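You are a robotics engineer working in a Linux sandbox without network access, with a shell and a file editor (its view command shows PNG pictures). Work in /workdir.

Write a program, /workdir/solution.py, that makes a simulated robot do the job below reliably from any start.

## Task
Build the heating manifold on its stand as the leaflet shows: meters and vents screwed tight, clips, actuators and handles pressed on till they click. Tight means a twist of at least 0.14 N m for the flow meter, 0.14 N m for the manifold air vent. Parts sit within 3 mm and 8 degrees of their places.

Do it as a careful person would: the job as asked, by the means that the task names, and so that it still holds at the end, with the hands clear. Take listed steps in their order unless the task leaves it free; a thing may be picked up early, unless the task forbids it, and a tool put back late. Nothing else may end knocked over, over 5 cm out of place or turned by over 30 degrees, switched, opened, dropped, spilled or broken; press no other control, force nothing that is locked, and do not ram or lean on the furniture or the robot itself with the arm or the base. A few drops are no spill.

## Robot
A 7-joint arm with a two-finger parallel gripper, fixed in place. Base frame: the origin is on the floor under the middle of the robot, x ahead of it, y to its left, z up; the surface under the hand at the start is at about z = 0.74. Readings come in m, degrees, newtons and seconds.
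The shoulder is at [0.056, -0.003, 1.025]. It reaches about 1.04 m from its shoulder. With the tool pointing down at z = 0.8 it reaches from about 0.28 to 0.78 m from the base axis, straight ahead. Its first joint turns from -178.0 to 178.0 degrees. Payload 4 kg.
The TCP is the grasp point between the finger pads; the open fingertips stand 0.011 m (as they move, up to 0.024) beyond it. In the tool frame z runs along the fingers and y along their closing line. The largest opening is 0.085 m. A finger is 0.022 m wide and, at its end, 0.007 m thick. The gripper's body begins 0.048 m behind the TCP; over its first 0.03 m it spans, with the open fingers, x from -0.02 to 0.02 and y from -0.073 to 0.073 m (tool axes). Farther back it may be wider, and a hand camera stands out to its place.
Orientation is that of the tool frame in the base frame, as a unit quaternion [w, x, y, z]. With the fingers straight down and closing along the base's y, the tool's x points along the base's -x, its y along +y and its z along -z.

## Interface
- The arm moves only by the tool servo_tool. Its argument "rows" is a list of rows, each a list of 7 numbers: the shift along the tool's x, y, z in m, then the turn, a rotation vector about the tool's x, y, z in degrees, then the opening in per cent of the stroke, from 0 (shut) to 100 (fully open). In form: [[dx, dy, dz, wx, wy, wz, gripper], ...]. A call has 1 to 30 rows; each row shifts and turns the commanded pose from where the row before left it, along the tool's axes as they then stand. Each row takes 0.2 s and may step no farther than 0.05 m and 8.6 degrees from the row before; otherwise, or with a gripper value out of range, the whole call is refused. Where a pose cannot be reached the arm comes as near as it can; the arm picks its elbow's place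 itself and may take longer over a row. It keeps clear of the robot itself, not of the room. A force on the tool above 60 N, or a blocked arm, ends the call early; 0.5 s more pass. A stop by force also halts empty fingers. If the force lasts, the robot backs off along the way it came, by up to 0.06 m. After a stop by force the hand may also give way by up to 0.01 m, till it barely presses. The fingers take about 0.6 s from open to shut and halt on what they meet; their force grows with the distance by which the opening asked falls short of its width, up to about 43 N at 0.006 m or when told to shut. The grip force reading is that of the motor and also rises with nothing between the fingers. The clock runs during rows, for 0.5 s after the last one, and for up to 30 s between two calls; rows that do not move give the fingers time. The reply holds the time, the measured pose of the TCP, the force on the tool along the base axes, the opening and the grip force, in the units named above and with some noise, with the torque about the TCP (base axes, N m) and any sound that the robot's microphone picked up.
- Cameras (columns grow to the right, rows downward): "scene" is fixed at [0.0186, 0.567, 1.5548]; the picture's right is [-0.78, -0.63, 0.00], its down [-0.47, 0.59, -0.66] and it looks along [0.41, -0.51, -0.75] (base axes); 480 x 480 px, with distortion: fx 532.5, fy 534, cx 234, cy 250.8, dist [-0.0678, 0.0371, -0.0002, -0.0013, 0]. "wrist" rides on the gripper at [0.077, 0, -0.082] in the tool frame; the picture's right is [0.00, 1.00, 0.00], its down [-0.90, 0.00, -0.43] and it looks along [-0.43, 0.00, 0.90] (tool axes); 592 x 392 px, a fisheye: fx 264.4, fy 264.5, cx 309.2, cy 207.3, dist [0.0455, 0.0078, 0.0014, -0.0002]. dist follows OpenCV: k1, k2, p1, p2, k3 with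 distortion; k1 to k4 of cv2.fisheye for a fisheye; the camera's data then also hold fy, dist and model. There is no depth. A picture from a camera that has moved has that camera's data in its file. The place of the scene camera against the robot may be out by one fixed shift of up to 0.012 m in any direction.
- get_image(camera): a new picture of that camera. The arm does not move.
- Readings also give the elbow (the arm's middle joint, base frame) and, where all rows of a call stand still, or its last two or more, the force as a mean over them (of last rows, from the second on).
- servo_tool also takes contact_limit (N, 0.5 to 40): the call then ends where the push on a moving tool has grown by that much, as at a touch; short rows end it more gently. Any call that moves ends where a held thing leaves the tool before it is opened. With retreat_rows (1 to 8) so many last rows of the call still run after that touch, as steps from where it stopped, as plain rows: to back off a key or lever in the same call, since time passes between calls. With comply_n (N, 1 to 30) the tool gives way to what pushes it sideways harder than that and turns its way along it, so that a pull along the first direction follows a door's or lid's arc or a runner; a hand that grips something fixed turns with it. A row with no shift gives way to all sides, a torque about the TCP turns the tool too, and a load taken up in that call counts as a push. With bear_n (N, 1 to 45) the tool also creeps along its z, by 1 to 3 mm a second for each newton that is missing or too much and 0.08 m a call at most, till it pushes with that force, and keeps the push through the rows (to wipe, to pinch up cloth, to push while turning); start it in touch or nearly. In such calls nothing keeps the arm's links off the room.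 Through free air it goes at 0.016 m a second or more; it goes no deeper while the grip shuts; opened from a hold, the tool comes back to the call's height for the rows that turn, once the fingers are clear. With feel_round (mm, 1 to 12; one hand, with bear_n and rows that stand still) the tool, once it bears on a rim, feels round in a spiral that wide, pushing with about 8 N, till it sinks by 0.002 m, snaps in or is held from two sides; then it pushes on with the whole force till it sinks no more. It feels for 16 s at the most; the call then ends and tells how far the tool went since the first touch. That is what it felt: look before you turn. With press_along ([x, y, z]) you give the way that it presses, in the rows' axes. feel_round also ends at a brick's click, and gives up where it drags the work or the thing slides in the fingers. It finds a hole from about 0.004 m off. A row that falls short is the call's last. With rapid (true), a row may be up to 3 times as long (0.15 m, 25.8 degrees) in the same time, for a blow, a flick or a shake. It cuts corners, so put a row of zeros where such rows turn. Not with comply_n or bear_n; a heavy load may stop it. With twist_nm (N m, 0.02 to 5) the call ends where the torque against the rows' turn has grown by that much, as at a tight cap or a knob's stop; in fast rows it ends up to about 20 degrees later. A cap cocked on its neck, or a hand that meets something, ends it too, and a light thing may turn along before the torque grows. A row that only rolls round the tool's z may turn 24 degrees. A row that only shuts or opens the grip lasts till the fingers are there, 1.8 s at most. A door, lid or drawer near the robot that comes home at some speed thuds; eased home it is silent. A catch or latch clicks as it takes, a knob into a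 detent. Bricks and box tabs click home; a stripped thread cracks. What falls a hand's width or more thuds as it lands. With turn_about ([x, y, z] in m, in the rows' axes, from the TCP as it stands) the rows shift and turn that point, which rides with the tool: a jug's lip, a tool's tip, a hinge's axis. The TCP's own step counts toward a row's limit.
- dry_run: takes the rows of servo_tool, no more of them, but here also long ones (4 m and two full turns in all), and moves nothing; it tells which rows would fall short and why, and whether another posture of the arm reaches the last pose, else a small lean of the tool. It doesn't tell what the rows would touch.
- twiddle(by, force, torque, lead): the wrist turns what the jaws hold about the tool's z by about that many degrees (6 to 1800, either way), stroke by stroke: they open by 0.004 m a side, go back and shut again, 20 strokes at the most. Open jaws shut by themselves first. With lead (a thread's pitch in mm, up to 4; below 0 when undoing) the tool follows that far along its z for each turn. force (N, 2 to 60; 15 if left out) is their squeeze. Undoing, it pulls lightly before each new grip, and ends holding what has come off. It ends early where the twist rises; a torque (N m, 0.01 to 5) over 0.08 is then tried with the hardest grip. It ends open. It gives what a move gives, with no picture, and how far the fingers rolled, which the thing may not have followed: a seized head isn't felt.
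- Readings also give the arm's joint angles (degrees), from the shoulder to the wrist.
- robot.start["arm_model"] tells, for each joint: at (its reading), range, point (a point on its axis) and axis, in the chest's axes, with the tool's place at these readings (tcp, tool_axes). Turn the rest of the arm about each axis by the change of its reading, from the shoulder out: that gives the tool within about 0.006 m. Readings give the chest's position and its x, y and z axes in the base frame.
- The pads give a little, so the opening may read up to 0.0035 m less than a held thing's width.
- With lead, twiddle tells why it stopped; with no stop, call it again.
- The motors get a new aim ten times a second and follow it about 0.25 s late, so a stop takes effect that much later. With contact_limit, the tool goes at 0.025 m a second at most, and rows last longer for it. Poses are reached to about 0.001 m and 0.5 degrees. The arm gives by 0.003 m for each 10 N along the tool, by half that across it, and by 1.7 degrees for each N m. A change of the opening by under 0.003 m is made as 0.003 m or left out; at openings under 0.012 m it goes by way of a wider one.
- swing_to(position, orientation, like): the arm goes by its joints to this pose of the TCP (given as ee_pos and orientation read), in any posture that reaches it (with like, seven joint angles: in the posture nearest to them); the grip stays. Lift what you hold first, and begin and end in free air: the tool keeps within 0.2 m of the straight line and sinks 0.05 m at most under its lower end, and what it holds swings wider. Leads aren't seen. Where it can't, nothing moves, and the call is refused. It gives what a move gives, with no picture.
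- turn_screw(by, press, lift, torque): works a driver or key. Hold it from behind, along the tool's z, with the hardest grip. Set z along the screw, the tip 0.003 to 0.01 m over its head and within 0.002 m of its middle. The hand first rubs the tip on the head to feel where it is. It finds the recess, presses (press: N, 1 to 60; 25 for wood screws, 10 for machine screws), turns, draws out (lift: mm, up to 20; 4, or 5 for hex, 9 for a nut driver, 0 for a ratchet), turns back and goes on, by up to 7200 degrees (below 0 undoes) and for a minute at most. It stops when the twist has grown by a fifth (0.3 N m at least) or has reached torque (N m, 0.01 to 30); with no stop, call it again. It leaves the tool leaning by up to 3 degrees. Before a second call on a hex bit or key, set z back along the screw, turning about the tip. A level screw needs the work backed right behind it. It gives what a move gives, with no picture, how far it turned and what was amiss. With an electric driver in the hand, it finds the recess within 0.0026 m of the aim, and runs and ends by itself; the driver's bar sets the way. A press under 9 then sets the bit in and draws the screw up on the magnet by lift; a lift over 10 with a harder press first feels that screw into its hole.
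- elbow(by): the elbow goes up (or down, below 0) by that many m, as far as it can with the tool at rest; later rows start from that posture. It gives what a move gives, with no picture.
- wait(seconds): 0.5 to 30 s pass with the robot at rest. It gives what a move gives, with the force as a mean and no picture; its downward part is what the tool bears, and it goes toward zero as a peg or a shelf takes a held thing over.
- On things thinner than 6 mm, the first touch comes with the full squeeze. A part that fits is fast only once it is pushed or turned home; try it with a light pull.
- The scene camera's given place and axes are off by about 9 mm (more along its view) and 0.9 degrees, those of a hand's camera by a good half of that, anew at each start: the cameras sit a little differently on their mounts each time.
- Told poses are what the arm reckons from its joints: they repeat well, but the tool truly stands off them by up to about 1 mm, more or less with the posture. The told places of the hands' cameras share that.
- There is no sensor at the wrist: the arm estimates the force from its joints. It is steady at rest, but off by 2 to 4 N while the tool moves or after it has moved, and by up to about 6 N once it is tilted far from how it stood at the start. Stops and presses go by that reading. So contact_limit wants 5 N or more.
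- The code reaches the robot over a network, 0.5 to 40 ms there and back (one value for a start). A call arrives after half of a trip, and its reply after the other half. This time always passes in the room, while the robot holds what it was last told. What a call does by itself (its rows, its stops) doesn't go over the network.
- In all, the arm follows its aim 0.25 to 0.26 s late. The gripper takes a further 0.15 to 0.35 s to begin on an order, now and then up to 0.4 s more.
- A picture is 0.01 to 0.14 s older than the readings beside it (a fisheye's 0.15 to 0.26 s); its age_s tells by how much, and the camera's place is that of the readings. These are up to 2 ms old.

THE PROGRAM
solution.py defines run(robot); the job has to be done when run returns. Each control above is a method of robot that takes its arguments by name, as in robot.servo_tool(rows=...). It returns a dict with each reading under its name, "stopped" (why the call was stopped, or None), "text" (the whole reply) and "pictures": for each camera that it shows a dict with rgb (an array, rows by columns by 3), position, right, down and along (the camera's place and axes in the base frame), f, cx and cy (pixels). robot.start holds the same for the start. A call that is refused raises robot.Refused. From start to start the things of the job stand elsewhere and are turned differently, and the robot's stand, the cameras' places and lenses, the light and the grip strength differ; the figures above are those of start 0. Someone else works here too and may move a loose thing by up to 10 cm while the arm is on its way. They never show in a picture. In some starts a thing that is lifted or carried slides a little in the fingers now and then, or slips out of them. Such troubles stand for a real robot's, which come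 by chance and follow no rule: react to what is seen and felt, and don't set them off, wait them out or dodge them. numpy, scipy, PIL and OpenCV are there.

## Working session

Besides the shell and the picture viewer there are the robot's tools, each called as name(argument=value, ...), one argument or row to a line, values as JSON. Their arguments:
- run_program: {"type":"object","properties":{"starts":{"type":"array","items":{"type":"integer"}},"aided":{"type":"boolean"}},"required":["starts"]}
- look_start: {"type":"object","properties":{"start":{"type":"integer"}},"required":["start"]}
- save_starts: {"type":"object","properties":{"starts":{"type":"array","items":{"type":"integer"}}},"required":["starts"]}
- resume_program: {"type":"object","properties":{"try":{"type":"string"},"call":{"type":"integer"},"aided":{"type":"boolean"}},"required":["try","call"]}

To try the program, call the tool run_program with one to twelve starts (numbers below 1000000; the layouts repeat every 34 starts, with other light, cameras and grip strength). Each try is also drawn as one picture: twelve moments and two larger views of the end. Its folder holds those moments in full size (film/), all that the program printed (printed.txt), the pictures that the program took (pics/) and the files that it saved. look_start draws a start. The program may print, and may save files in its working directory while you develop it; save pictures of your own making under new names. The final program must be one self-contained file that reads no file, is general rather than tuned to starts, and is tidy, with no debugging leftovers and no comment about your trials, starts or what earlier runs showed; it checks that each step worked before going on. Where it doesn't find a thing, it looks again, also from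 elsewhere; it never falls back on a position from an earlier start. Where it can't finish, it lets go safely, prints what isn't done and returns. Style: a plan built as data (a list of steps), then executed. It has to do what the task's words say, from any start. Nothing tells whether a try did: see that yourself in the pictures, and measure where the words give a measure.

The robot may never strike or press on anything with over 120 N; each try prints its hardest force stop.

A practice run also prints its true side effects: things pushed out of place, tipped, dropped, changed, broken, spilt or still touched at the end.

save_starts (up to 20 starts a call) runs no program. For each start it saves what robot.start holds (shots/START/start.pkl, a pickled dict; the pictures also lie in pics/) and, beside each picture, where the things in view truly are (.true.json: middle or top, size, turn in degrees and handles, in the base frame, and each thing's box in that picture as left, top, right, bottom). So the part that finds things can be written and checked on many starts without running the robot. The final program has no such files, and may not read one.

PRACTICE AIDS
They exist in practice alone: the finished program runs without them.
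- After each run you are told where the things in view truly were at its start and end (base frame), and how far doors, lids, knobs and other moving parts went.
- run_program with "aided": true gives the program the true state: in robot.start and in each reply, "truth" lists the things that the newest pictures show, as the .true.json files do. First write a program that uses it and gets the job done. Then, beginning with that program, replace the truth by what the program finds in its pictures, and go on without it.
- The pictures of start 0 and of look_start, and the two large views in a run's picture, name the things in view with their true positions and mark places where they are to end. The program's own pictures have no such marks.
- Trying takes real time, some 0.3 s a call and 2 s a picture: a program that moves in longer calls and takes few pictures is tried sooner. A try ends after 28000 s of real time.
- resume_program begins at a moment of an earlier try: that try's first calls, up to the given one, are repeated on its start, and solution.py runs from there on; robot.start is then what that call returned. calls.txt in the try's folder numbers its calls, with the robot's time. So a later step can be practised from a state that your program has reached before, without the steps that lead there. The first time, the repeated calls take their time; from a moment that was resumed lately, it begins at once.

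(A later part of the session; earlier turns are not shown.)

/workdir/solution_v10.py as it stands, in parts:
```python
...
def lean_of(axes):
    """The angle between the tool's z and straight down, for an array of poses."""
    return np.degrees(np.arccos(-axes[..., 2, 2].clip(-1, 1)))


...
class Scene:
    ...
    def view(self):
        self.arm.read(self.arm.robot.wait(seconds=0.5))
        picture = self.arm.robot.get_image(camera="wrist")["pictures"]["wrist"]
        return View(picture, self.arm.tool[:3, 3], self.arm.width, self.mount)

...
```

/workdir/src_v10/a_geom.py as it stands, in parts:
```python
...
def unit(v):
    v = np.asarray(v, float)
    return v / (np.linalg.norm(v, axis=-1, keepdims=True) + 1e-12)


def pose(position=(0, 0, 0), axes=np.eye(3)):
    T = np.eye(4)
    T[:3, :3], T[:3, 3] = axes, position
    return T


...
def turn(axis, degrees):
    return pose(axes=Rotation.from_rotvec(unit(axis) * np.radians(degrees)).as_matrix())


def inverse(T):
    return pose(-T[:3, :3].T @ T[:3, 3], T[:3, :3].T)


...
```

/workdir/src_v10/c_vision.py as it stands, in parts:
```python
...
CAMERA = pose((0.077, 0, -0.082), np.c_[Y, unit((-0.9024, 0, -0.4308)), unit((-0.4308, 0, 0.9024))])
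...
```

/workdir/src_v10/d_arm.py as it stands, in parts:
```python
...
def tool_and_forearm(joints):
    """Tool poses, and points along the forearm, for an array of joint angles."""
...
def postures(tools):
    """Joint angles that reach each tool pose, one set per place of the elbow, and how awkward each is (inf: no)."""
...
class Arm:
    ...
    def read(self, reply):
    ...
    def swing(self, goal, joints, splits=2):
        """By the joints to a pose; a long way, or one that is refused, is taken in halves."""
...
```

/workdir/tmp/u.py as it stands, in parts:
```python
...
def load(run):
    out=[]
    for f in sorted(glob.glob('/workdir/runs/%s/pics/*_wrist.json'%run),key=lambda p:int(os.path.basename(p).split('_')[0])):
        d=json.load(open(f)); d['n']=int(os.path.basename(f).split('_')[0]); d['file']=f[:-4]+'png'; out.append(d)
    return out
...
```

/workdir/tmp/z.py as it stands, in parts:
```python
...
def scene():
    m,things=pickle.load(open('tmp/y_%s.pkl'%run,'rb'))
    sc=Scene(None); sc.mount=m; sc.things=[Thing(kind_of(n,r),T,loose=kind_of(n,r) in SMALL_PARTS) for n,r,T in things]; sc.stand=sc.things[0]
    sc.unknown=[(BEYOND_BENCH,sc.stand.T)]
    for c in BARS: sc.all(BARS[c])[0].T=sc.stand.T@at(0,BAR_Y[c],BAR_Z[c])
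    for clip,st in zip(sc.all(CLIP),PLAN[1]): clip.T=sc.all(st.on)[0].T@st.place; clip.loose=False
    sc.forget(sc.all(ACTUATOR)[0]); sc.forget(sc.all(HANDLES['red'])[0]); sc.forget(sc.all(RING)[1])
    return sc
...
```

```bash
cd /workdir && head -3 runs/049_start182/calls.txt; cat runs/049_start182/pics/005_wrist.json 2>/dev/null || cat $(ls runs/049_start182/pics/*wrist.json | sed -n 2p); ./py -m tmp.v2 049_start182 0 1700; grep -l "robot's body" runs/*/printed.txt runs/*/log.txt 2>/dev/null
```

```text
1 1.5 s servo_tool
2 4.8 s swing_to
3 5.9 s wait
{"position": [0.4829, 0.0632, 1.1024], "right": [0.8662, 0.4997, 0.0025], "down": [0.451, -0.7839, 0.4269], "along": [0.2152, -0.3686, -0.9044], "f": 264.4, "cx": 309.2, "cy": 207.3, "fy": 264.5, "dist": [0.0455, 0.0078, 0.0014, -0.0002], "model": "fisheye", "age_s": 0.175}[(5, 482, 63, 1102), (8, 480, -113, 1101), (12, 403, -277, 1102), (15, 443, 251, 1102), (19, 412, 324, 1106), (23, 403, 433, 1052), (27, 258, 422, 1024), (33, 312, 573, 1009), (38, 493, 308, 975), (41, 495, 446, 1022), (45, 254, 583, 975), (49, -112, 664, 1043), (52, 65, 531, 1043), (56, 250, 383, 1043), (59, 436, 220, 1043), (63, 518, 42, 1044), (67, 751, 178, 1046), (70, 642, 328, 1044), (74, 456, 492, 1047), (77, 270, 640, 1044), (81, 115, 796, 1045), (86, 235, 256, 943), (91, 61, 683, 947), (97, 511, 325, 947), (101, 416, 392, 925), (107, 552, 303, 905), (120, 552, 304, 855), (127, 602, 237, 889), (145, 283, 532, 932), (149, 152, 564, 907), (153, 301, 476, 896), (166, 300, 478, 846), (174, 577, 29, 882), (186, 462, 93, 1084), (189, 380, 260, 1060), (196, 414, 231, 924), (204, 415, 231, 874), (211, 270, 480, 956), (223, 48, 474, 1090), (226, 224, 497, 1065), (232, 43, 502, 930), (244, 42, 503, 880), (252, 339, 538, 1010), (263, 277, 524, 1025),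 (266, 391, 524, 1007), (269, 307, 419, 1006), (273, 465, 361, 1025), (276, 404, 261, 981), (280, 512, 338, 1006), (286, 406, 533, 935), (289, 363, 575, 936), (296, 501, 585, 885), (303, 500, 585, 836), (316, 302, 529, 1026), (319, 388, 409, 999), (322, 209, 476, 1004), (326, 477, 289, 1002), (329, 387, 229, 966), (333, 567, 293, 959), (338, 350, 610, 935), (341, 256, 633, 916), (348, 411, 672, 900), (360, 411, 671, 851), (371, 308, 676, 994), (376, 450, 597, 970), (379, 389, 705, 936), (382, 443, 615, 915), (387, 415, 700, 907), (394, 414, 700, 857), (401, 555, 188, 891), (413, 549, 188, 935), (416, 471, 110, 918), (420, 381, 188, 837), (427, 382, 188, 788), (441, 568, 59, 916), (455, 591, 29, 947), (458, 492, -13, 930), (464, 569, 96, 913), (475, 569, 96, 863), (482, 222, 529, 968), (509, 458, 641, 935), (513, 540, 560, 915), (520, 483, 629, 916), (531, 484, 630, 867), (539, 512, 151, 902), (550, 512, 211, 938), (553, 533, 115, 923), (558, 511, 306, 837), (570, 513, 306, 787), (578, 569, 58, 910), (589, 592, 28, 947), (592, 492, -13, 931), (597, 568, 95, 913), (605, 567, 95, 863), (611, 347, 404, 967), (628, -4, 639, 937), (631, 79, 695, 911), (635, -100, 671, 894), (643, -100, 671, 844), (648, -82, 584, 879), (661, -34, 585, 936), (664, 87, 603, 919), (671, -113, 586, 837), (679, -114, 585, 787), (686, 9, 592, 910), (701, 2, 594, 946), (704, -2, 686, 934), (709, 42, 575, 912), (716, 42, 575, 863), (723, 395, 483, 1022), (739, 790, 243, 936), (742, 770, 359, 906), (748, 764, 180, 854), (760, 764, 181, 804), (767, 595, 235, 839), (778, 544, 207, 935), (781, 471, 111, 918), (785, 405, 127, 838), (794, 405, 127, 788), (802, 567, 58, 916), (813, 592, 28, 947), (816, 492, -14, 930), (821, 570, 96, 912), (834, 570, 95, 863), (840, 410, 466, 1022), (860, 564, 239, 930), (863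, 601, 125, 914), (867, 681, 202, 881), (880, 680, 202, 830), (885, 625, 110, 865), (895, 572, 141, 930), (898, 501, 235, 913), (902, 556, 151, 925), (910, 556, 151, 876), (917, 605, 48, 801), (932, 572, 141, 933), (935, 501, 235, 916), (939, 579, 93, 895), (946, 579, 93, 845), (953, 300, 559, 964), (975, 309, 362, 930), (978, 190, 362, 911), (982, 211, 316, 893), (990, 212, 316, 844), (997, 450, 224, 879), (1007, 480, 206, 930), (1010, 575, 139, 916), (1014, 536, 174, 924), (1021, 535, 175, 874), (1028, 621, 125, 812), (1041, 549, 188, 933), (1044, 455, 117, 913), (1048, 579, 150, 895), (1056, 579, 150, 845), (1063, 364, 624, 1018), (1087, 253, 717, 941), (1090, 354, 687, 921), (1094, 274, 788, 914), (1101, 274, 788, 863), (1106, -49, 554, 898), (1121, -29, 566, 938), (1124, 88, 603, 921), (1131, -111, 518, 825), (1138, -111, 518, 776), (1147, 327, 521, 1070), (1164, 292, 531, 1065), (1182, 164, 722, 941), (1185, 54, 687, 897), (1189, 222, 681, 888), (1197, 222, 682, 839), (1202, 70, 532, 874), (1212, 36, 566, 939), (1217, -69, 643, 918), (1223, -4, 571, 930), (1233, -4, 572, 881), (1242, 468, 360, 940), (1254, 476, 454, 1065), (1270, 57, 765, 938), (1273, 57, 647, 925), (1278, 47, 805, 907), (1285, 47, 806, 857), (1290, 3, 663, 892), (1300, 4, 622, 938), (1303, 75, 525, 918), (1307, 3, 567, 929), (1318, 2, 567, 880), (1327, 235, 521, 1071), (1330, 4, 568, 915), (1340, -14, 557, 939), (1353, 43, 662, 921), (1358, 4, 566, 928), (1367, 3, 565, 879), (1375, 404, 314, 946), (1391, 512, 420, 1065), (1406, 162, 561, 917), (1409, 162, 451, 899), (1413, 189, 586, 896), (1426, 188, 586, 847), (1433, 403, 571, 1067), (1447, 402, 571, 1067), (1460, 170, 711, 916), (1463, 236, 623, 898), (1467, 213, 741, 902), (1483, 188, 706, 917), (1486, 187, 596, 900), (1489, 180, 563, 917), (1493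, 143, 659, 905), (1497, 179, 668, 897), (1504, 179, 668, 847), (1511, 441, 542, 1066), (1527, 625, 120, 917), (1530, 613, 22, 899), (1535, 542, 157, 897), (1546, 542, 157, 846), (1552, 361, 440, 1066), (1563, 247, 342, 938), (1566, 167, 268, 924), (1570, 337, 218, 838), (1582, 336, 219, 788), (1590, 446, 290, 1009), (1607, 375, 373, 1004), (1627, 244, 788, 922), (1630, 128, 824, 909), (1635, 226, 881, 923), (1642, 227, 880, 874), (1649, 154, 556, 909), (1659, 123, 556, 942), (1662, 232, 538, 920), (1668, 145, 552, 931), (1675, 145, 552, 882), (1684, 557, 274, 943)]
runs/049_start182/printed.txt
```

View /workdir/runs/047_start161/film.png

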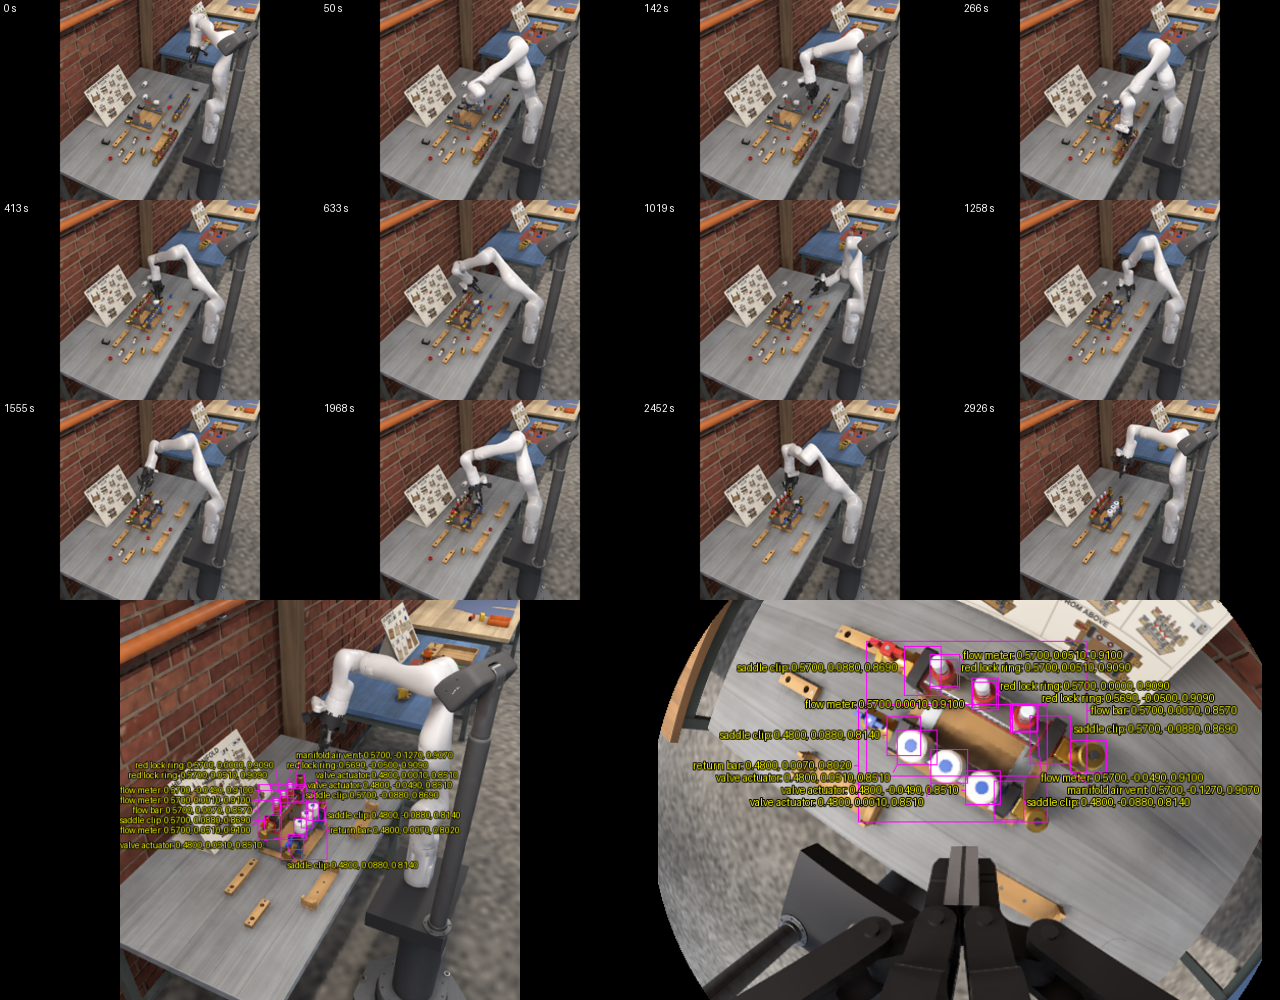

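```bash
cd /workdir && ./py - <<'E'
import glob,os
run='049_start182'
ns=sorted(int(os.path.basename(f).split('_')[0]) for f in glob.glob('runs/%s/pics/*_wrist.json'%run))[1:]
lines=open('runs/%s/calls.txt'%run).read().split('\n')
gi=[l for l in lines if 'get_image' in l]
print(len(ns),len(gi))
for n,l in zip(ns,gi):
    if 1300<=n<=1375: print(n,l)
a=int([l for n,l in zip(ns,gi) if n==1318][0].split()[0])
print('\n'.join(lines[a-2:a+16]))
E
cat dev/mk.sh dev/fin.sh; cat dev/proxy.py; ls shots | head -50; ./py - <<'E'
import json
for s in range(34):
    import glob
    f=glob.glob('/workdir/shots/%d/pics/*scene.json'%s)
    if f:
        d=json.load(open(f[0])); print(s,d['position'],d['along'],d.get('f'))
E
```

```text
279 279
1300 1231 2172.5 s get_image
1303 1234 2179.3 s get_image
1307 1238 2189.2 s get_image
1318 1248 2200.8 s get_image
1327 1255 2215.3 s get_image
1330 1258 2222.0 s get_image
1340 1268 2236.5 s get_image
1353 1281 2252.0 s get_image
1358 1286 2262.2 s get_image
1367 1295 2272.7 s get_image
1375 1302 2291.6 s get_image
1247 2200.8 s wait
1248 2200.8 s get_image
1249 2202.4 s servo_tool
1250 2203.7 s servo_tool
1251 2204.9 s servo_tool
1252 2211.7 s swing_to
1253 2214.3 s servo_tool
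1254 2215.3 s wait
1255 2215.3 s get_image
1256 2220.9 s swing_to
1257 2221.9 s wait
1258 2222.0 s get_image
1259 2223.3 s servo_tool
1260 2225.8 s servo_tool
1261 2226.9 s servo_tool
1262 2228.1 s servo_tool
1263 2229.0 s servo_tool
1264 2230.9 s servo_tool
#!/bin/bash
# mk.sh [devfile] | mk.sh RUNPREFIX NDONE
cd /workdir
if [ -n "$2" ]; then cat src/[a-z]_*.py dev/proxy.py > solution.py; echo "RESUME=('$1',$2)" >> solution.py
else cat src/[a-z]_*.py dev/proxy.py ${1:+dev/$1.py} > solution.py; fi
(cd tmp; python3 -c "import sys; sys.path.insert(0,'..'); import solution")
#!/bin/bash
# fin.sh: the clean, final solution.py
cd /workdir; cat src/[a-z]_*.py | grep -v '# DBG$' > solution.py
(cd tmp; python3 -c "import sys; sys.path.insert(0,'..'); import solution"); grep -n -w -e log -e keep -e DBG -e Proxy solution.py | grep -v -e np.log -e 'keep\b[^(]' -e 'keep$' -e 'log lightness' -e 'log of' -e 'log likel'; wc -l solution.py

import pickle
STD=('time_s','ee_pos','orientation','contact_force','moment','gripper_width','gripper_force','joint angles','elbow','chest position','chest axes','mean force',"joints allow a turn about the tool's z of",'stops so far','truth')
LOG=open('log.txt','w')
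import time
T0=time.time()
def log(*a): print(*a,*(['wall %d cpu %d'%(time.time()-T0,time.process_time())] if str(a[0]) in('DONE','LEAF','CALIB') else []),file=LOG,flush=True)
KEEP=open('keep.pkl','wb'); NPIC=[0]
def keep(*a): pickle.dump((NPIC[0]-1,)+a,KEEP); KEEP.flush()
class Proxy:
    def __init__(s,robot): s.r=robot; s.start=robot.start; s.Refused=robot.Refused; s.n=0; s.last=robot.start; s.D=[]; s.f=open('pics.pkl','wb')
    def __getattr__(s,name):
        def call(**kw):
            import sys
            f=sys._getframe(1); names=[]
            while f and len(names)<5:
                if f.f_code.co_name not in ('rows','call','<lambda>','<genexpr>'): names.append(f.f_code.co_name)
                f=f.f_back
            who='<'.join(n for n in names[:3])
            try: r=getattr(s.r,name)(**kw)
            except s.Refused as e: log('REFUSED',name,who,e,s.last['joint angles'],s.last['ee_pos'],{k:np.round(v,3).tolist() for k,v in kw.items() if k!='rows'}); raise
            s.n+=1
            if name=='get_image':
                pickle.dump(dict(tag=who,pic=r['pictures'][kw['camera']],p=np.array(s.last['ee_pos']),w=s.last['gripper_width'],n=s.n,truth=r.get('truth')),s.f); s.f.flush(); s.D.append(0); NPIC[0]+=1
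                log(s.n,'PIC',len(s.D)-1,who); return r
            s.last=r
            ex=[l for l in r['text'].split('\n') if l.split(':')[0] not in STD]
            if name!='wait' or ex: log(s.n,name[:5],who,r['time_s'],np.round(np.array(r['ee_pos'])*1000,1),'F',r['contact_force'],*(['q',np.int32(np.round(r['joint angles'])).tolist()] if name=='swing_to' else []),'w',r['gripper_width'],r['gripper_force'],*['%s=%s'%x for x in kw.items() if x[0] in('bear_n','feel_round','by')],*[e.replace('the force on the tool changed by as much as was asked','TOUCH').split('; the commanded pose now')[0][:330] for e in ex])
            return r
        return call

RESUME=('',-1)
def resumed(job):
    if not RESUME[0]: return False
    import glob
    f=open(sorted(glob.glob('/workdir/runs/'+RESUME[0]+'*'))[0]+'/keep.pkl','rb')
    while True:
        rec=pickle.load(f)
        if rec[1]=='scene' and len(rec[4])==RESUME[1]: break
    kinds=[STAND,LEAFLET_ROOM,*BARS.values(),*FITTINGS,*SMALL_PARTS]; sc=job.scene; sc.unknown=[]; sc.mount=rec[3]
    sc.things=[Thing(min([k for k in kinds if k.name==n],key=lambda k:abs(k.shape.radius-r)),T,loose=l) for n,r,T,l in rec[2]]; sc.stand=sc.things[0]; sc.unknown=[(BEYOND_BENCH,sc.stand.T)]
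    job.done={STEPS[i]:sc.things[j] for i,j in rec[4].items()}; job.arm.robot.n=rec[5]
    return True

_build=Job.build
def build(job):
    if resumed(job):
        job.scene.survey=lambda:None
    _build(job)
Job.build=build
0
1
10
11
12
13
14
15
16
17
18
19
2
20
21
22
23
24
25
26
27
28
29
3
30
31
32
33
4
5
6
7
8
9
0 [0.0186, 0.567, 1.5548] [0.4112, -0.5134, -0.7532] 532.5
1 [-0.0357, -0.995, 1.7841] [0.3719, 0.6118, -0.6981] 609.6
2 [0.2726, 0.6963, 1.6467] [0.1321, -0.5949, -0.7929] 481.5
3 [-0.1029, 1.0289, 1.6017] [0.3371, -0.7523, -0.566] 584.9
4 [-0.8114, 0.6607, 1.6802] [0.7637, -0.2002, -0.6137] 609.6
5 [-0.0785, 1.3296, 2.2291] [0.2864, -0.5963, -0.75] 609.6
6 [-0.1084, -1.0401, 2.2313] [0.3281, 0.5023, -0.8] 609.6
7 [0.2694, -0.7898, 1.4956] [0.2147, 0.7339, -0.6444] 536.4
8 [0.2861, 0.8472, 1.5597] [0.2261, -0.675, -0.7024] 460.6
9 [-0.1504, 0.6564, 1.4892] [0.5706, -0.5413, -0.6175] 549.9
10 [0.0962, 0.785, 1.4583] [0.3965, -0.6573, -0.6409] 497.1
11 [-0.1743, 0.8416, 1.6439] [0.4882, -0.6444, -0.5886] 609.6
12 [-0.349, 0.6651, 1.6186] [0.627, -0.2185, -0.7477] 418.6
13 [-0.0994, 0.7907, 1.541] [0.4788, -0.6001, -0.6408] 510.6
14 [-0.0684, 0.4928, 1.5494] [0.5116, -0.4433, -0.7361] 478.9
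15 [0.1528, 0.8758, 1.779] [0.2149, -0.5028, -0.8372] 432.2
16 [0.0704, 0.6241, 1.7449] [0.4203, -0.4103, -0.8093] 504.6
17 [0.0446, -0.8226, 1.9425] [0.3573, 0.4579, -0.814] 609.6
18 [0.226, 0.6477, 1.6428] [0.1723, -0.5525, -0.8155] 443.8
19 [0.0276, -0.8618, 1.7767] [0.3522, 0.6107, -0.7092] 609.6
20 [0.6072, -0.3753, 1.6826] [-0.1605, 0.5734, -0.8034] 508.5
21 [0.6805, -0.1422, 1.7056] [-0.2115, 0.4393, -0.8731] 533.5
22 [0.197, 0.7512, 1.5826] [0.1638, -0.6404, -0.7503] 488.4
23 [0.2165, 0.8219, 1.4579] [0.1812, -0.7478, -0.6388] 463.4
24 [0.8334, -0.4428, 1.5744] [-0.3403, 0.6232, -0.7041] 456.7
25 [0.0193, 0.4216, 1.7388] [0.2836, -0.4093, -0.8672] 406.0
26 [-0.1596, -1.06, 1.7606] [0.4608, 0.6139, -0.6409] 609.6
27 [-0.1917, 0.6582, 1.5956] [0.5343, -0.2929, -0.7929] 447.3
28 [-0.3992, 0.4678, 1.6214] [0.6437, -0.0816, -0.7609] 495.2
29 [0.5297, -0.7153, 1.7373] [-0.1002, 0.7693, -0.631] 609.6
30 [0.5189, 0.28, 1.7567] [-0.098, -0.5559, -0.8254] 431.1
31 [-0.2045, 0.4464, 1.7033] [0.587, -0.0481, -0.8082] 495.8
32 [-0.0034, 0.4494, 1.6503] [0.4619, -0.437, -0.7718] 457.5
33 [-0.7079, 0.4682, 1.6745] [0.7919, -0.0655, -0.6071] 609.6
```

```bash
cd /workdir && cat > solution.py <<'E'
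def run(robot):
    print(robot.start["text"])
    print(robot.start.get("arm_model"))
E
./py - <<'E'
from PIL import Image, ImageDraw
import glob
ss=[1,3,4,5,6,11,26,33,13,27,28,12]
W=Image.new('RGB',(4*400,3*400))
for i,s in enumerate(ss):
    im=Image.open(glob.glob('/workdir/shots/%d/pics/*scene.png'%s)[0]).convert('RGB'); im.thumbnail((400,400)); ImageDraw.Draw(im).text((2,2),str(s),fill='yellow'); W.paste(im,(i%4*400,i//4*400))
W.save('/workdir/tmp/m.png')
E
```

```text
(no output)
```

View /workdir/tmp/m.png

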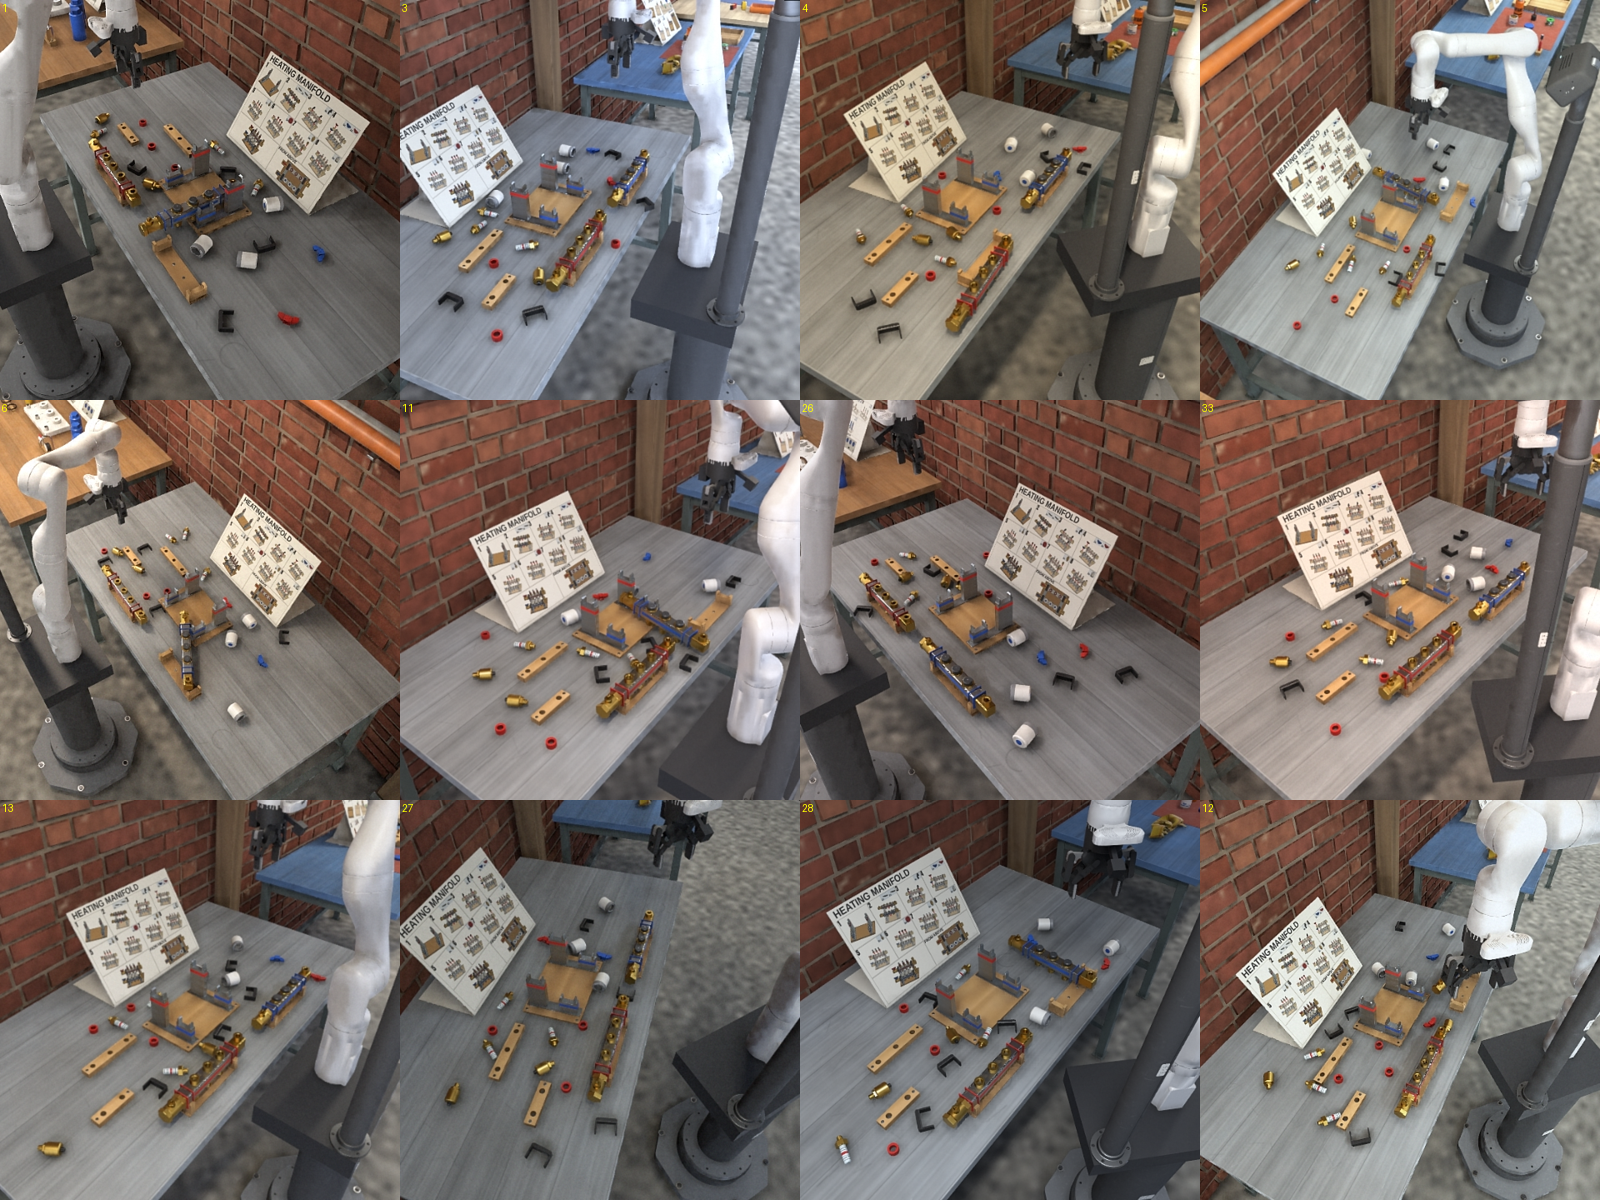

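```bash
cd /workdir && cat src/[a-z]_*.py | grep -v '# DBG$' > solution.py && cat >> solution.py <<'E'


def run(robot):
    print(robot.start["text"])
    if robot.start["time_s"] > 10:
        return
    arm = Arm(robot)
    head = np.array([-0.04, 0.14, 1.5])
    for eye in ((0.25, -0.1, 1.45), (0.1, -0.25, 1.5), (0.3, 0.05, 1.3), (0.3, 0.3, 1.3), (0.15, 0.45, 1.45), (0.0, 0.5, 1.5), (0.25, 0.35, 1.55)):
        best = None
        to = unit(head - eye)
        for tilt in itertools.product((0, 20, -20, 40, -40), repeat=2):
            for roll in range(0, 360, 45):
                x = unit(np.cross(to, Z))
                T = pose(eye, np.c_[x, np.cross(to, x), to]) @ turn(X, tilt[0]) @ turn(Y, tilt[1]) @ turn(Z, roll) @ inverse(CAMERA)
                q, cost = (a[0] for a in postures(T[None]))
                for qq, c in zip(q, cost):
                    elbow = tool_and_forearm(qq[None])[1][0]
                    c = c + np.abs(tilt).sum() / 30 + 10 * (np.linalg.norm(elbow - head, axis=1).min() < 0.27)
                    if np.isfinite(c) and (best is None or c < best[0]):
                        best = c, T, qq
        if best is None or best[0] > 9:
            print("none", eye)
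            continue
        try:
            mid = np.array([best[2][0] * 0 - 10, 35, 0, 60, 0, 60, 0.])
            arm.swing(tool_and_forearm(mid[None])[0][0], mid)
            arm.swing(best[1], best[2])
        except Setback as e:
            print(eye, e)
        robot.wait(seconds=0.6)
        robot.get_image(camera="wrist")
        print(eye, arm.joints)
E
./py -c "import solution"
```

```text
(no output)
```

resume_program(
  try="049_start182",
  call=1,
)

```text
start 182: the program ran to its end; ended at 106 s after 35 calls; force stops 0; side effects: none; picture: runs/050_start182/film.png
truly, at the start (base frame, m): flow bar middle [0.101, 0.443, 0.782], turned -45.0 degrees; return bar middle [0.463, 0.154, 0.776], turned -58.0 degrees; red lock ring middle [0.145, 0.53, 0.747], turned -150.0 degrees; red lock ring middle [0.171, 0.676, 0.747], turned -141.0 degrees; red lock ring middle [0.247, 0.531, 0.747], turned -178.0 degrees; saddle clip middle [-0.016, 0.661, 0.748], turned 173.0 degrees; saddle clip middle [0.346, 0.651, 0.748], turned -164.0 degrees; saddle clip middle [0.402, 0.574, 0.748], turned 6.0 degrees; saddle clip middle [0.817, 0.261, 0.748], turned 56.0 degrees; flow meter middle [0.164, 0.744, 0.751], turned -41.0 degrees; valve actuator middle [0.566, 0.431, 0.76], turned 16.0 degrees; flow meter middle [0.057, 0.726, 0.751], turned 8.0 degrees; valve actuator middle [0.719, 0.08, 0.76], turned -170.0 degrees; flow meter middle [0.277, 0.726, 0.751], turned -178.0 degrees; valve actuator middle [0.488, 0.334, 0.76], turned 155.0 degrees; manifold air vent middle [0.243, 0.3, 0.754], turned 139.0 degrees
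truly, at the end (base frame, m): flow bar middle [0.101, 0.443, 0.782], turned -45.0 degrees; return bar middle [0.463, 0.154, 0.776], turned -58.0 degrees; red lock ring middle [0.145, 0.53, 0.747], turned -150.0 degrees; red lock ring middle [0.171, 0.676, 0.747], turned -141.0 degrees; red lock ring middle [0.247, 0.531, 0.747], turned -178.0 degrees; saddle clip middle [-0.016, 0.661, 0.748], turned 173.0 degrees; saddle clip middle [0.346, 0.651, 0.748], turned -164.0 degrees; saddle clip middle [0.402, 0.574, 0.748], turned 6.0 degrees; saddle clip middle [0.817, 0.261, 0.748], turned 56.0 degrees; flow meter middle [0.164, 0.744, 0.751], turned -41.0 degrees; valve actuator middle [0.566, 0.431, 0.76], turned 16.0 degrees; flow meter middle [0.057, 0.726, 0.751], turned 8.0 degrees; valve actuator middle [0.719, 0.08, 0.76], turned -170.0 degrees; flow meter middle [0.277, 0.726, 0.751], turned -178.0 degrees; valve actuator middle [0.488, 0.334, 0.76], turned 155.0 degrees; manifold air vent middle [0.243, 0.3, 0.754], turned 139.0 degrees
time_s: 1.5
ee_pos: [0.3069, 0.3425, 1.0704]
orientation: [0.0, 0.0, 1.0, 0.0]
contact_force: [-0.5, 0.0, -0.4]
mean force: [-0.44, 0.03, -0.4]
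moment: [0.01, -0.08, 0.01]
gripper_width: 0.0
gripper_force: 39.7
joint angles: [53.8, 15.4, -0.3, 83.9, 0.1, 80.7, 125.9]
elbow: [0.1299, 0.0871, 1.43]
joints allow a turn about the tool's z of: [360.0, -50.0]
chest position: [-0.0, -0.0003, 1.0247]
chest axes: [[1.0, 0.0, 0.0], [0.0, 1.0, 0.0], [0.0, 0.0, 1.0]]
(0.25, -0.1, 1.45) the arm can't swing there
(0.25, -0.1, 1.45) [ 22.9  -1.   30.7  95.6  35.7 -24.  -23.6]
(0.1, -0.25, 1.5) [-160.   -32.   -68.6  121.8  -69.6  -96.1  112. ]
(0.3, 0.05, 1.3) [-78.2  44.2 -75.2 133.9 -68.9 104.5  57.2]
(0.3, 0.3, 1.3) [-16.   49.6 -66.1 112.3 -72.8 101.5  52.2]
(0.15, 0.45, 1.45) [ 14.8  34.7 -71.5  62.5 -61.4  97.7 -20.5]
(0.0, 0.5, 1.5) [ 52.5  44.7 -59.8  52.1 -73.1 104.9  27. ]
(0.25, 0.35, 1.55) [ -8.3  31.7 -75.6  70.4 -73.8  97.1  37.7]
```

resume_program(
  try="049_start182",
  call=1252,
)

```text
start 182: the program ran to its end; ended at 2210 s after 0 calls; force stops 0; side effects: mf meter2 is still touched; picture: runs/051_start182/film.png
truly, at the start (base frame, m): flow bar middle [0.101, 0.443, 0.782], turned -45.0 degrees; return bar middle [0.463, 0.154, 0.776], turned -58.0 degrees; red lock ring middle [0.145, 0.53, 0.747], turned -150.0 degrees; red lock ring middle [0.171, 0.676, 0.747], turned -141.0 degrees; red lock ring middle [0.247, 0.531, 0.747], turned -178.0 degrees; saddle clip middle [-0.016, 0.661, 0.748], turned 173.0 degrees; saddle clip middle [0.346, 0.651, 0.748], turned -164.0 degrees; saddle clip middle [0.402, 0.574, 0.748], turned 6.0 degrees; saddle clip middle [0.817, 0.261, 0.748], turned 56.0 degrees; flow meter middle [0.164, 0.744, 0.751], turned -41.0 degrees; valve actuator middle [0.566, 0.431, 0.76], turned 16.0 degrees; flow meter middle [0.057, 0.726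, 0.751], turned 8.0 degrees; valve actuator middle [0.719, 0.08, 0.76], turned -170.0 degrees; flow meter middle [0.277, 0.726, 0.751], turned -178.0 degrees; valve actuator middle [0.488, 0.334, 0.76], turned 155.0 degrees; manifold air vent middle [0.243, 0.3, 0.754], turned 139.0 degrees
truly, at the end (base frame, m): flow bar middle [0.399, 0.478, 0.857], turned -45.0 degrees; return bar middle [0.335, 0.415, 0.802], turned -45.0 degrees; red lock ring middle [0.145, 0.53, 0.747], turned -150.0 degrees; red lock ring middle [0.171, 0.676, 0.747], turned -141.0 degrees; red lock ring middle [0.597, 0.102, 0.747], turned 143.0 degrees; saddle clip middle [0.341, 0.536, 0.869], turned -45.0 degrees; saddle clip middle [0.277, 0.472, 0.814], turned 135.0 degrees; saddle clip middle [0.465, 0.412, 0.869], turned 135.0 degrees; flow meter middle [0.403, 0.473, 0.91], turned -145.0 degrees; flow meter middle [0.081, 0.591, 0.851], turned -21.0 degrees; valve actuator middle [0.719, 0.08, 0.76], turned -170.0 degrees; flow meter middle [0.368, 0.508, 0.91], turned 75.0 degrees; valve actuator middle [0.541, 0.271, 0.76], turned -121.0 degrees; manifold air vent middle [0.243, 0.3, 0.754], turned 139.0 degrees; red butterfly handle middle [0.31, 0.566, 0.896], turned -45.0 degrees; manifold air vent middle [0.226, 0.869, 0.754], turned 84.0 degrees
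time_s: 2210.0
ee_pos: [0.0792, 0.5742, 0.8708]
orientation: [-0.244, 0.799, 0.519, 0.181]
contact_force: [-2.4, -0.9, 0.4]
moment: [-0.22, -0.26, -0.25]
gripper_width: 0.0141
gripper_force: 19.1
joint angles: [89.7, 31.4, 1.4, 114.6, -24.8, -1.4, 2.3]
elbow: [0.067, 0.2191, 1.384]
chest position: [-0.0, -0.0003, 1.0247]
chest axes: [[1.0, 0.0, 0.0], [0.0, 1.0, 0.0], [0.0, 0.0, 1.0]]
```

```bash
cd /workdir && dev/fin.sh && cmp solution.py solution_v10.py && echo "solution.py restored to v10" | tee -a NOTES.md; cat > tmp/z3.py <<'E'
from tmp.u import *
D={d['n']:d for d in load('049_start182')}
np.set_printoptions(precision=3,suppress=True,linewidth=150)
for n in (1307,1318,1327,1330,1358,1367,1375):
    T=view(D[n]).tool; print(n,T[:3,3],'x',T[:3,0],'z',T[:3,2],'lean',round(float(lean_of(T))))
    q,c=(a[0] for a in postures(T[None]))
    for i in np.argsort(c)[:3]: print('     ',np.round(q[i]),round(c[i],2),tool_and_forearm(q[i][None])[1][0,0])
q=np.array([[89.7,31.4,1.4,114.6,-24.8,-1.4,2.3]]); T,f=tool_and_forearm(q); print(T[0],f[0,0])
E
./py -m tmp.z3; ls runs/050_start182/pics runs/051_start182 runs/051_start182/pics; tail -3 runs/051_start182/calls.txt; ./py -m tmp.v 050_start182 $(ls runs/050_start182/pics | grep wrist.png | sed 's/_.*//' | sed 's/^0*//' | grep .)
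```

```text
2404 solution.py
solution.py restored to v10
1307 [0.003 0.565 0.817] x [0.006 0.74  0.672] z [ 0.003  0.672 -0.74 ] lean 42
      [ 99.  40.   0. 123. -15. -26.   6.] 0.01 [0.017 0.267 1.347]
      [ 83.  42. -23. 123. -35. -32.  34.] 0.6 [0.095 0.281 1.336]
      [ 70.  48. -42. 123. -47. -42.  52.] 1.15 [0.167 0.294 1.306]
1318 [0.003 0.566 0.768] x [0.006 0.74  0.672] z [ 0.002  0.672 -0.74 ] lean 42
      [ 99.  48.  -0. 123. -12. -33.   3.] 0.01 [0.01  0.308 1.307]
      [ 85.  50. -20. 123. -27. -38.  26.] 0.54 [0.088 0.32  1.297]
      [ 73.  55. -37. 123. -38. -46.  45.] 1.06 [0.161 0.329 1.266]
1327 [0.222 0.53  0.96 ] x [0.597 0.458 0.658] z [ 0.399  0.542 -0.739] lean 42
      [  84.   21.   -0.  116.   77.   20. -111.] 0.35 [0.076 0.149 1.418]
      [  84.   21.   -0.  116. -103.  -20.   69.] 0.63 [0.076 0.149 1.418]
      [  57.   24.  -35.  116.   86.   34. -116.] 1.06 [0.153 0.145 1.409]
1330 [0.004 0.566 0.803] x [0.001 0.743 0.67 ] z [-0.     0.67  -0.743] lean 42
      [ 99.  42.  -0. 123. -13. -27.   5.] 0.01 [0.017 0.279 1.337]
      [ 83.  44. -22. 123. -33. -33.  32.] 0.58 [0.095 0.291 1.326]
      [ 71.  50. -41. 123. -44. -42.  50.] 1.12 [0.167 0.303 1.296]
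1358 [0.004 0.564 0.816] x [0.006 0.742 0.67 ] z [ 0.004  0.67  -0.742] lean 42
      [ 99.  40.  -0. 123. -15. -26.   6.] 0.01 [0.017 0.267 1.347]
      [ 83.  42. -23. 123. -35. -32.  34.] 0.6 [0.095 0.28  1.337]
      [ 70.  48. -42. 123. -47. -42.  52.] 1.15 [0.168 0.294 1.306]
1367 [0.003 0.563 0.767] x [0.012 0.742 0.67 ] z [ 0.01   0.67  -0.742] lean 42
      [100.  48.   0. 123. -13. -33.   3.] 0.01 [0.008 0.308 1.307]
      [ 85.  50. -20. 123. -28. -39.  26.] 0.55 [0.086 0.32  1.297]
      [ 73.  55. -37. 123. -38. -47.  44.] 1.07 [0.159 0.33  1.266]
1375 [0.434 0.422 0.962] x [-0.152 -0.557 -0.817] z [ 0.21   0.789 -0.577] lean 55
      [ 30.  26.   0. 121.  74. -37. 139.] 0.33 [0.219 0.092 1.403]
      [  30.   26.    0.  121. -106.   37.  -41.] 0.66 [0.219 0.092 1.403]
      [  7.  29. -31. 121.  71. -23. 148.] 0.88 [0.261 0.025 1.393]
[[ 0.395  0.918  0.036  0.08 ]
 [ 0.742 -0.342  0.577  0.573]
 [ 0.542 -0.201 -0.816  0.871]
 [ 0.     0.     0.     1.   ]] [0.061 0.219 1.384]
runs/050_start182/pics:
010_wrist.json
010_wrist.png
016_wrist.json
016_wrist.png
024_wrist.json
024_wrist.png
032_wrist.json
032_wrist.png
038_wrist.json
038_wrist.png
044_wrist.json
044_wrist.png
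050_wrist.json
050_wrist.png

runs/051_start182:
calls.txt
film
film.png
printed.txt
solution.py
1250 2207.2 s servo_tool
1251 2208.4 s servo_tool
1252 2210.0 s swing_tols: cannot access 'runs/051_start182/pics': No such file or directory
```

View /workdir/tmp/m.png

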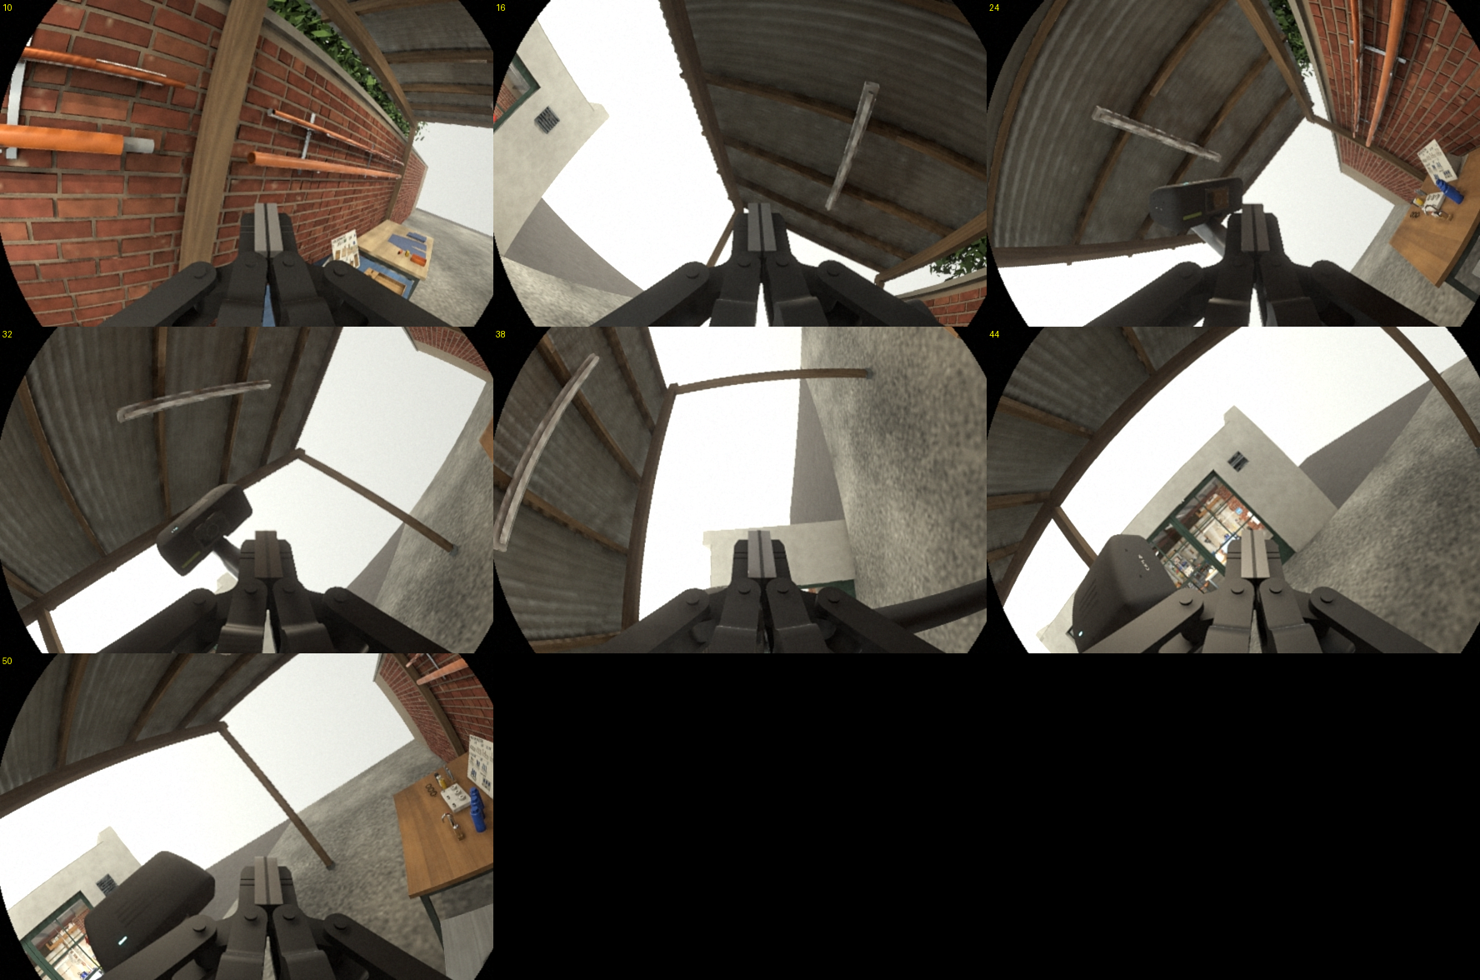

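```bash
cd /workdir
cat > tmp/z4.py <<'E'
from tmp.u import *
D={d['n']:d for d in load('050_start182')}
W=Image.new('RGB',(1600,1200))
for i,(n,box_) in enumerate(((24,(170,180,370,330)),(32,(160,170,360,320)),(44,(70,235,280,392)),(50,(80,230,290,392)))):
    im=Image.open(D[n]['file']).convert('RGB'); a=np.array(im).astype(float); a=(255*(a/255)**0.55).astype(np.uint8)
    im=Image.fromarray(a).crop(box_); s=3.7; im=im.resize((int(im.width*s),int(im.height*s)),Image.BICUBIC); dr=ImageDraw.Draw(im)
    for x in range(box_[0]//20*20+20,box_[2],20): dr.line([((x-box_[0])*s,0),((x-box_[0])*s,8)],fill='red'); dr.text(((x-box_[0])*s,8),str(x),fill='red')
    for y in range(box_[1]//20*20+20,box_[3],20): dr.line([(0,(y-box_[1])*s),(8,(y-box_[1])*s)],fill='red'); dr.text((8,(y-box_[1])*s),str(y),fill='red')
    W.paste(im,(i%2*800,i//2*600)); print(n,D[n]['position'])
W.save('tmp/m.png')
E
./py -m tmp.z4; grep -h "REFUSED swing_to" runs/03[89]*/log.txt runs/04[0-4]*/log.txt | wc -l; grep -h "REFUSED swing_to" runs/03[89]*/log.txt runs/04[0-4]*/log.txt | cut -c1-420 | head -12
```

```text
24 [0.2994, 0.0513, 1.3009]
32 [0.2994, 0.301, 1.3005]
44 [-0.0011, 0.501, 1.4996]
50 [0.2489, 0.3504, 1.5495]
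110
REFUSED swing_to swing<travel<carry it found no way there; nothing moved [-52.2, 36.9, 0.0, 126.7, -78.2, 40.5, -25.4] [0.4422, -0.1699, 0.8224] {'position': [0.521, -0.187, 0.812], 'orientation': [-0.211, 0.785, 0.453, 0.366], 'like': [-48.889, 54.489, 0.0, 90.871, -51.846, 67.177, 144.304]}
REFUSED swing_to swing<travel<carry it found no way there; nothing moved [67.3, 32.7, 1.0, 114.5, 100.2, -21.9, 111.7] [0.1707, 0.5363, 0.8604] {'position': [0.279, 0.506, 1.005], 'orientation': [0.0, 0.015, 1.0, 0.0], 'like': [66.612, 35.0, 0.0, 65.0, 0.0, 80.0, 111.7]}
REFUSED swing_to swing<swing<travel it found no way there; nothing moved [67.3, 32.7, 1.0, 114.5, 100.2, -21.9, 111.7] [0.1707, 0.5363, 0.8604] {'position': [0.432, 0.567, 0.971], 'orientation': [0.349, -0.298, 0.884, 0.086], 'like': [66.956, 33.85, 0.5, 89.75, 50.1, 29.05, 111.7]}
REFUSED swing_to swing<travel<carry it found no way there; nothing moved [-16.5, 36.9, -0.5, 129.0, -64.9, 44.0, -20.6] [0.3987, 0.1068, 0.8197] {'position': [0.618, 0.022, 0.888], 'orientation': [-0.299, 0.641, 0.641, 0.299], 'like': [-21.084, 54.429, -0.0, 71.036, -46.284, 81.459, 129.784]}
REFUSED swing_to swing<travel<carry it found no way there; nothing moved [23.5, 36.9, 0.3, 117.4, -82.6, -34.7, 37.4] [0.6068, 0.0456, 0.859] {'position': [0.698, 0.114, 0.858], 'orientation': [-0.261, 0.825, -0.487, 0.118], 'like': [1.907, 41.377, 0.0, 93.879, -48.847, 23.539, -21.086]}
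REFUSED swing_to swing<travel<carry it found no way there; nothing moved [10.7, 36.9, 1.6, 131.4, -83.0, -38.1, 17.0] [0.4753, -0.1261, 0.8227] {'position': [0.612, -0.233, 0.942], 'orientation': [0.277, -0.516, 0.801, -0.127], 'like': [-34.619, 29.763, 0.0, 98.728, -46.725, 32.869, -43.878]}
REFUSED swing_to swing<swing<travel it found no way there; nothing moved [10.7, 36.9, 1.6, 131.4, -83.0, -38.1, 17.0] [0.4753, -0.1261, 0.8227] {'position': [0.606, -0.137, 0.849], 'orientation': [0.133, -0.67, 0.687, -0.249], 'like': [-11.96, 33.331, 0.8, 115.064, -64.862, -2.615, -13.439]}
REFUSED swing_to swing<travel<carry it found no way there; nothing moved [21.0, 14.6, -10.5, 124.6, 123.7, -18.7, -96.5] [0.4073, 0.3128, 0.9425] {'position': [0.593, -0.177, 0.981], 'orientation': [0.073, 0.851, -0.47, 0.225], 'like': [-9.53, 23.504, 0.0, 95.885, 25.082, 41.079, -64.502]}
REFUSED swing_to swing<swing<travel it found no way there; nothing moved [21.0, 14.6, -10.5, 124.6, 123.7, -18.7, -96.5] [0.4073, 0.3128, 0.9425] {'position': [0.666, 0.056, 1.018], 'orientation': [0.012, 0.913, -0.01, 0.408], 'like': [5.735, 19.052, -5.25, 110.242, 74.391, 11.19, -80.501]}
REFUSED swing_to swing<travel<carry it found no way there; nothing moved [-7.1, 41.7, -0.4, 121.4, -94.7, 40.6, -24.3] [0.5364, 0.147, 0.8193] {'position': [0.542, 0.142, 0.798], 'orientation': [-0.271, 0.653, 0.653, 0.271], 'like': [-9.089, 51.329, -0.0, 98.179, -56.906, 56.452, 143.044]}
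REFUSED swing_to swing<travel<carry it found no way there; nothing moved [53.6, 21.1, 1.8, 101.0, 7.1, 28.9, 128.7] [0.4252, 0.4367, 0.9813] {'position': [0.364, 0.492, 1.04], 'orientation': [0.367, -0.538, 0.705, 0.28], 'like': [46.176, 15.403, 0.0, 117.365, 80.159, -23.394, 117.997]}
REFUSED swing_to swing<swing<travel it found no way there; nothing moved [50.2, 18.2, 1.5, 109.4, 42.4, 2.3, 124.6] [0.4742, 0.4613, 1.0366] {'position': [0.364, 0.492, 1.04], 'orientation': [0.367, -0.538, 0.705, 0.28], 'like': [46.176, 15.403, 0.0, 117.365, 80.159, -23.394, 117.997]}
```

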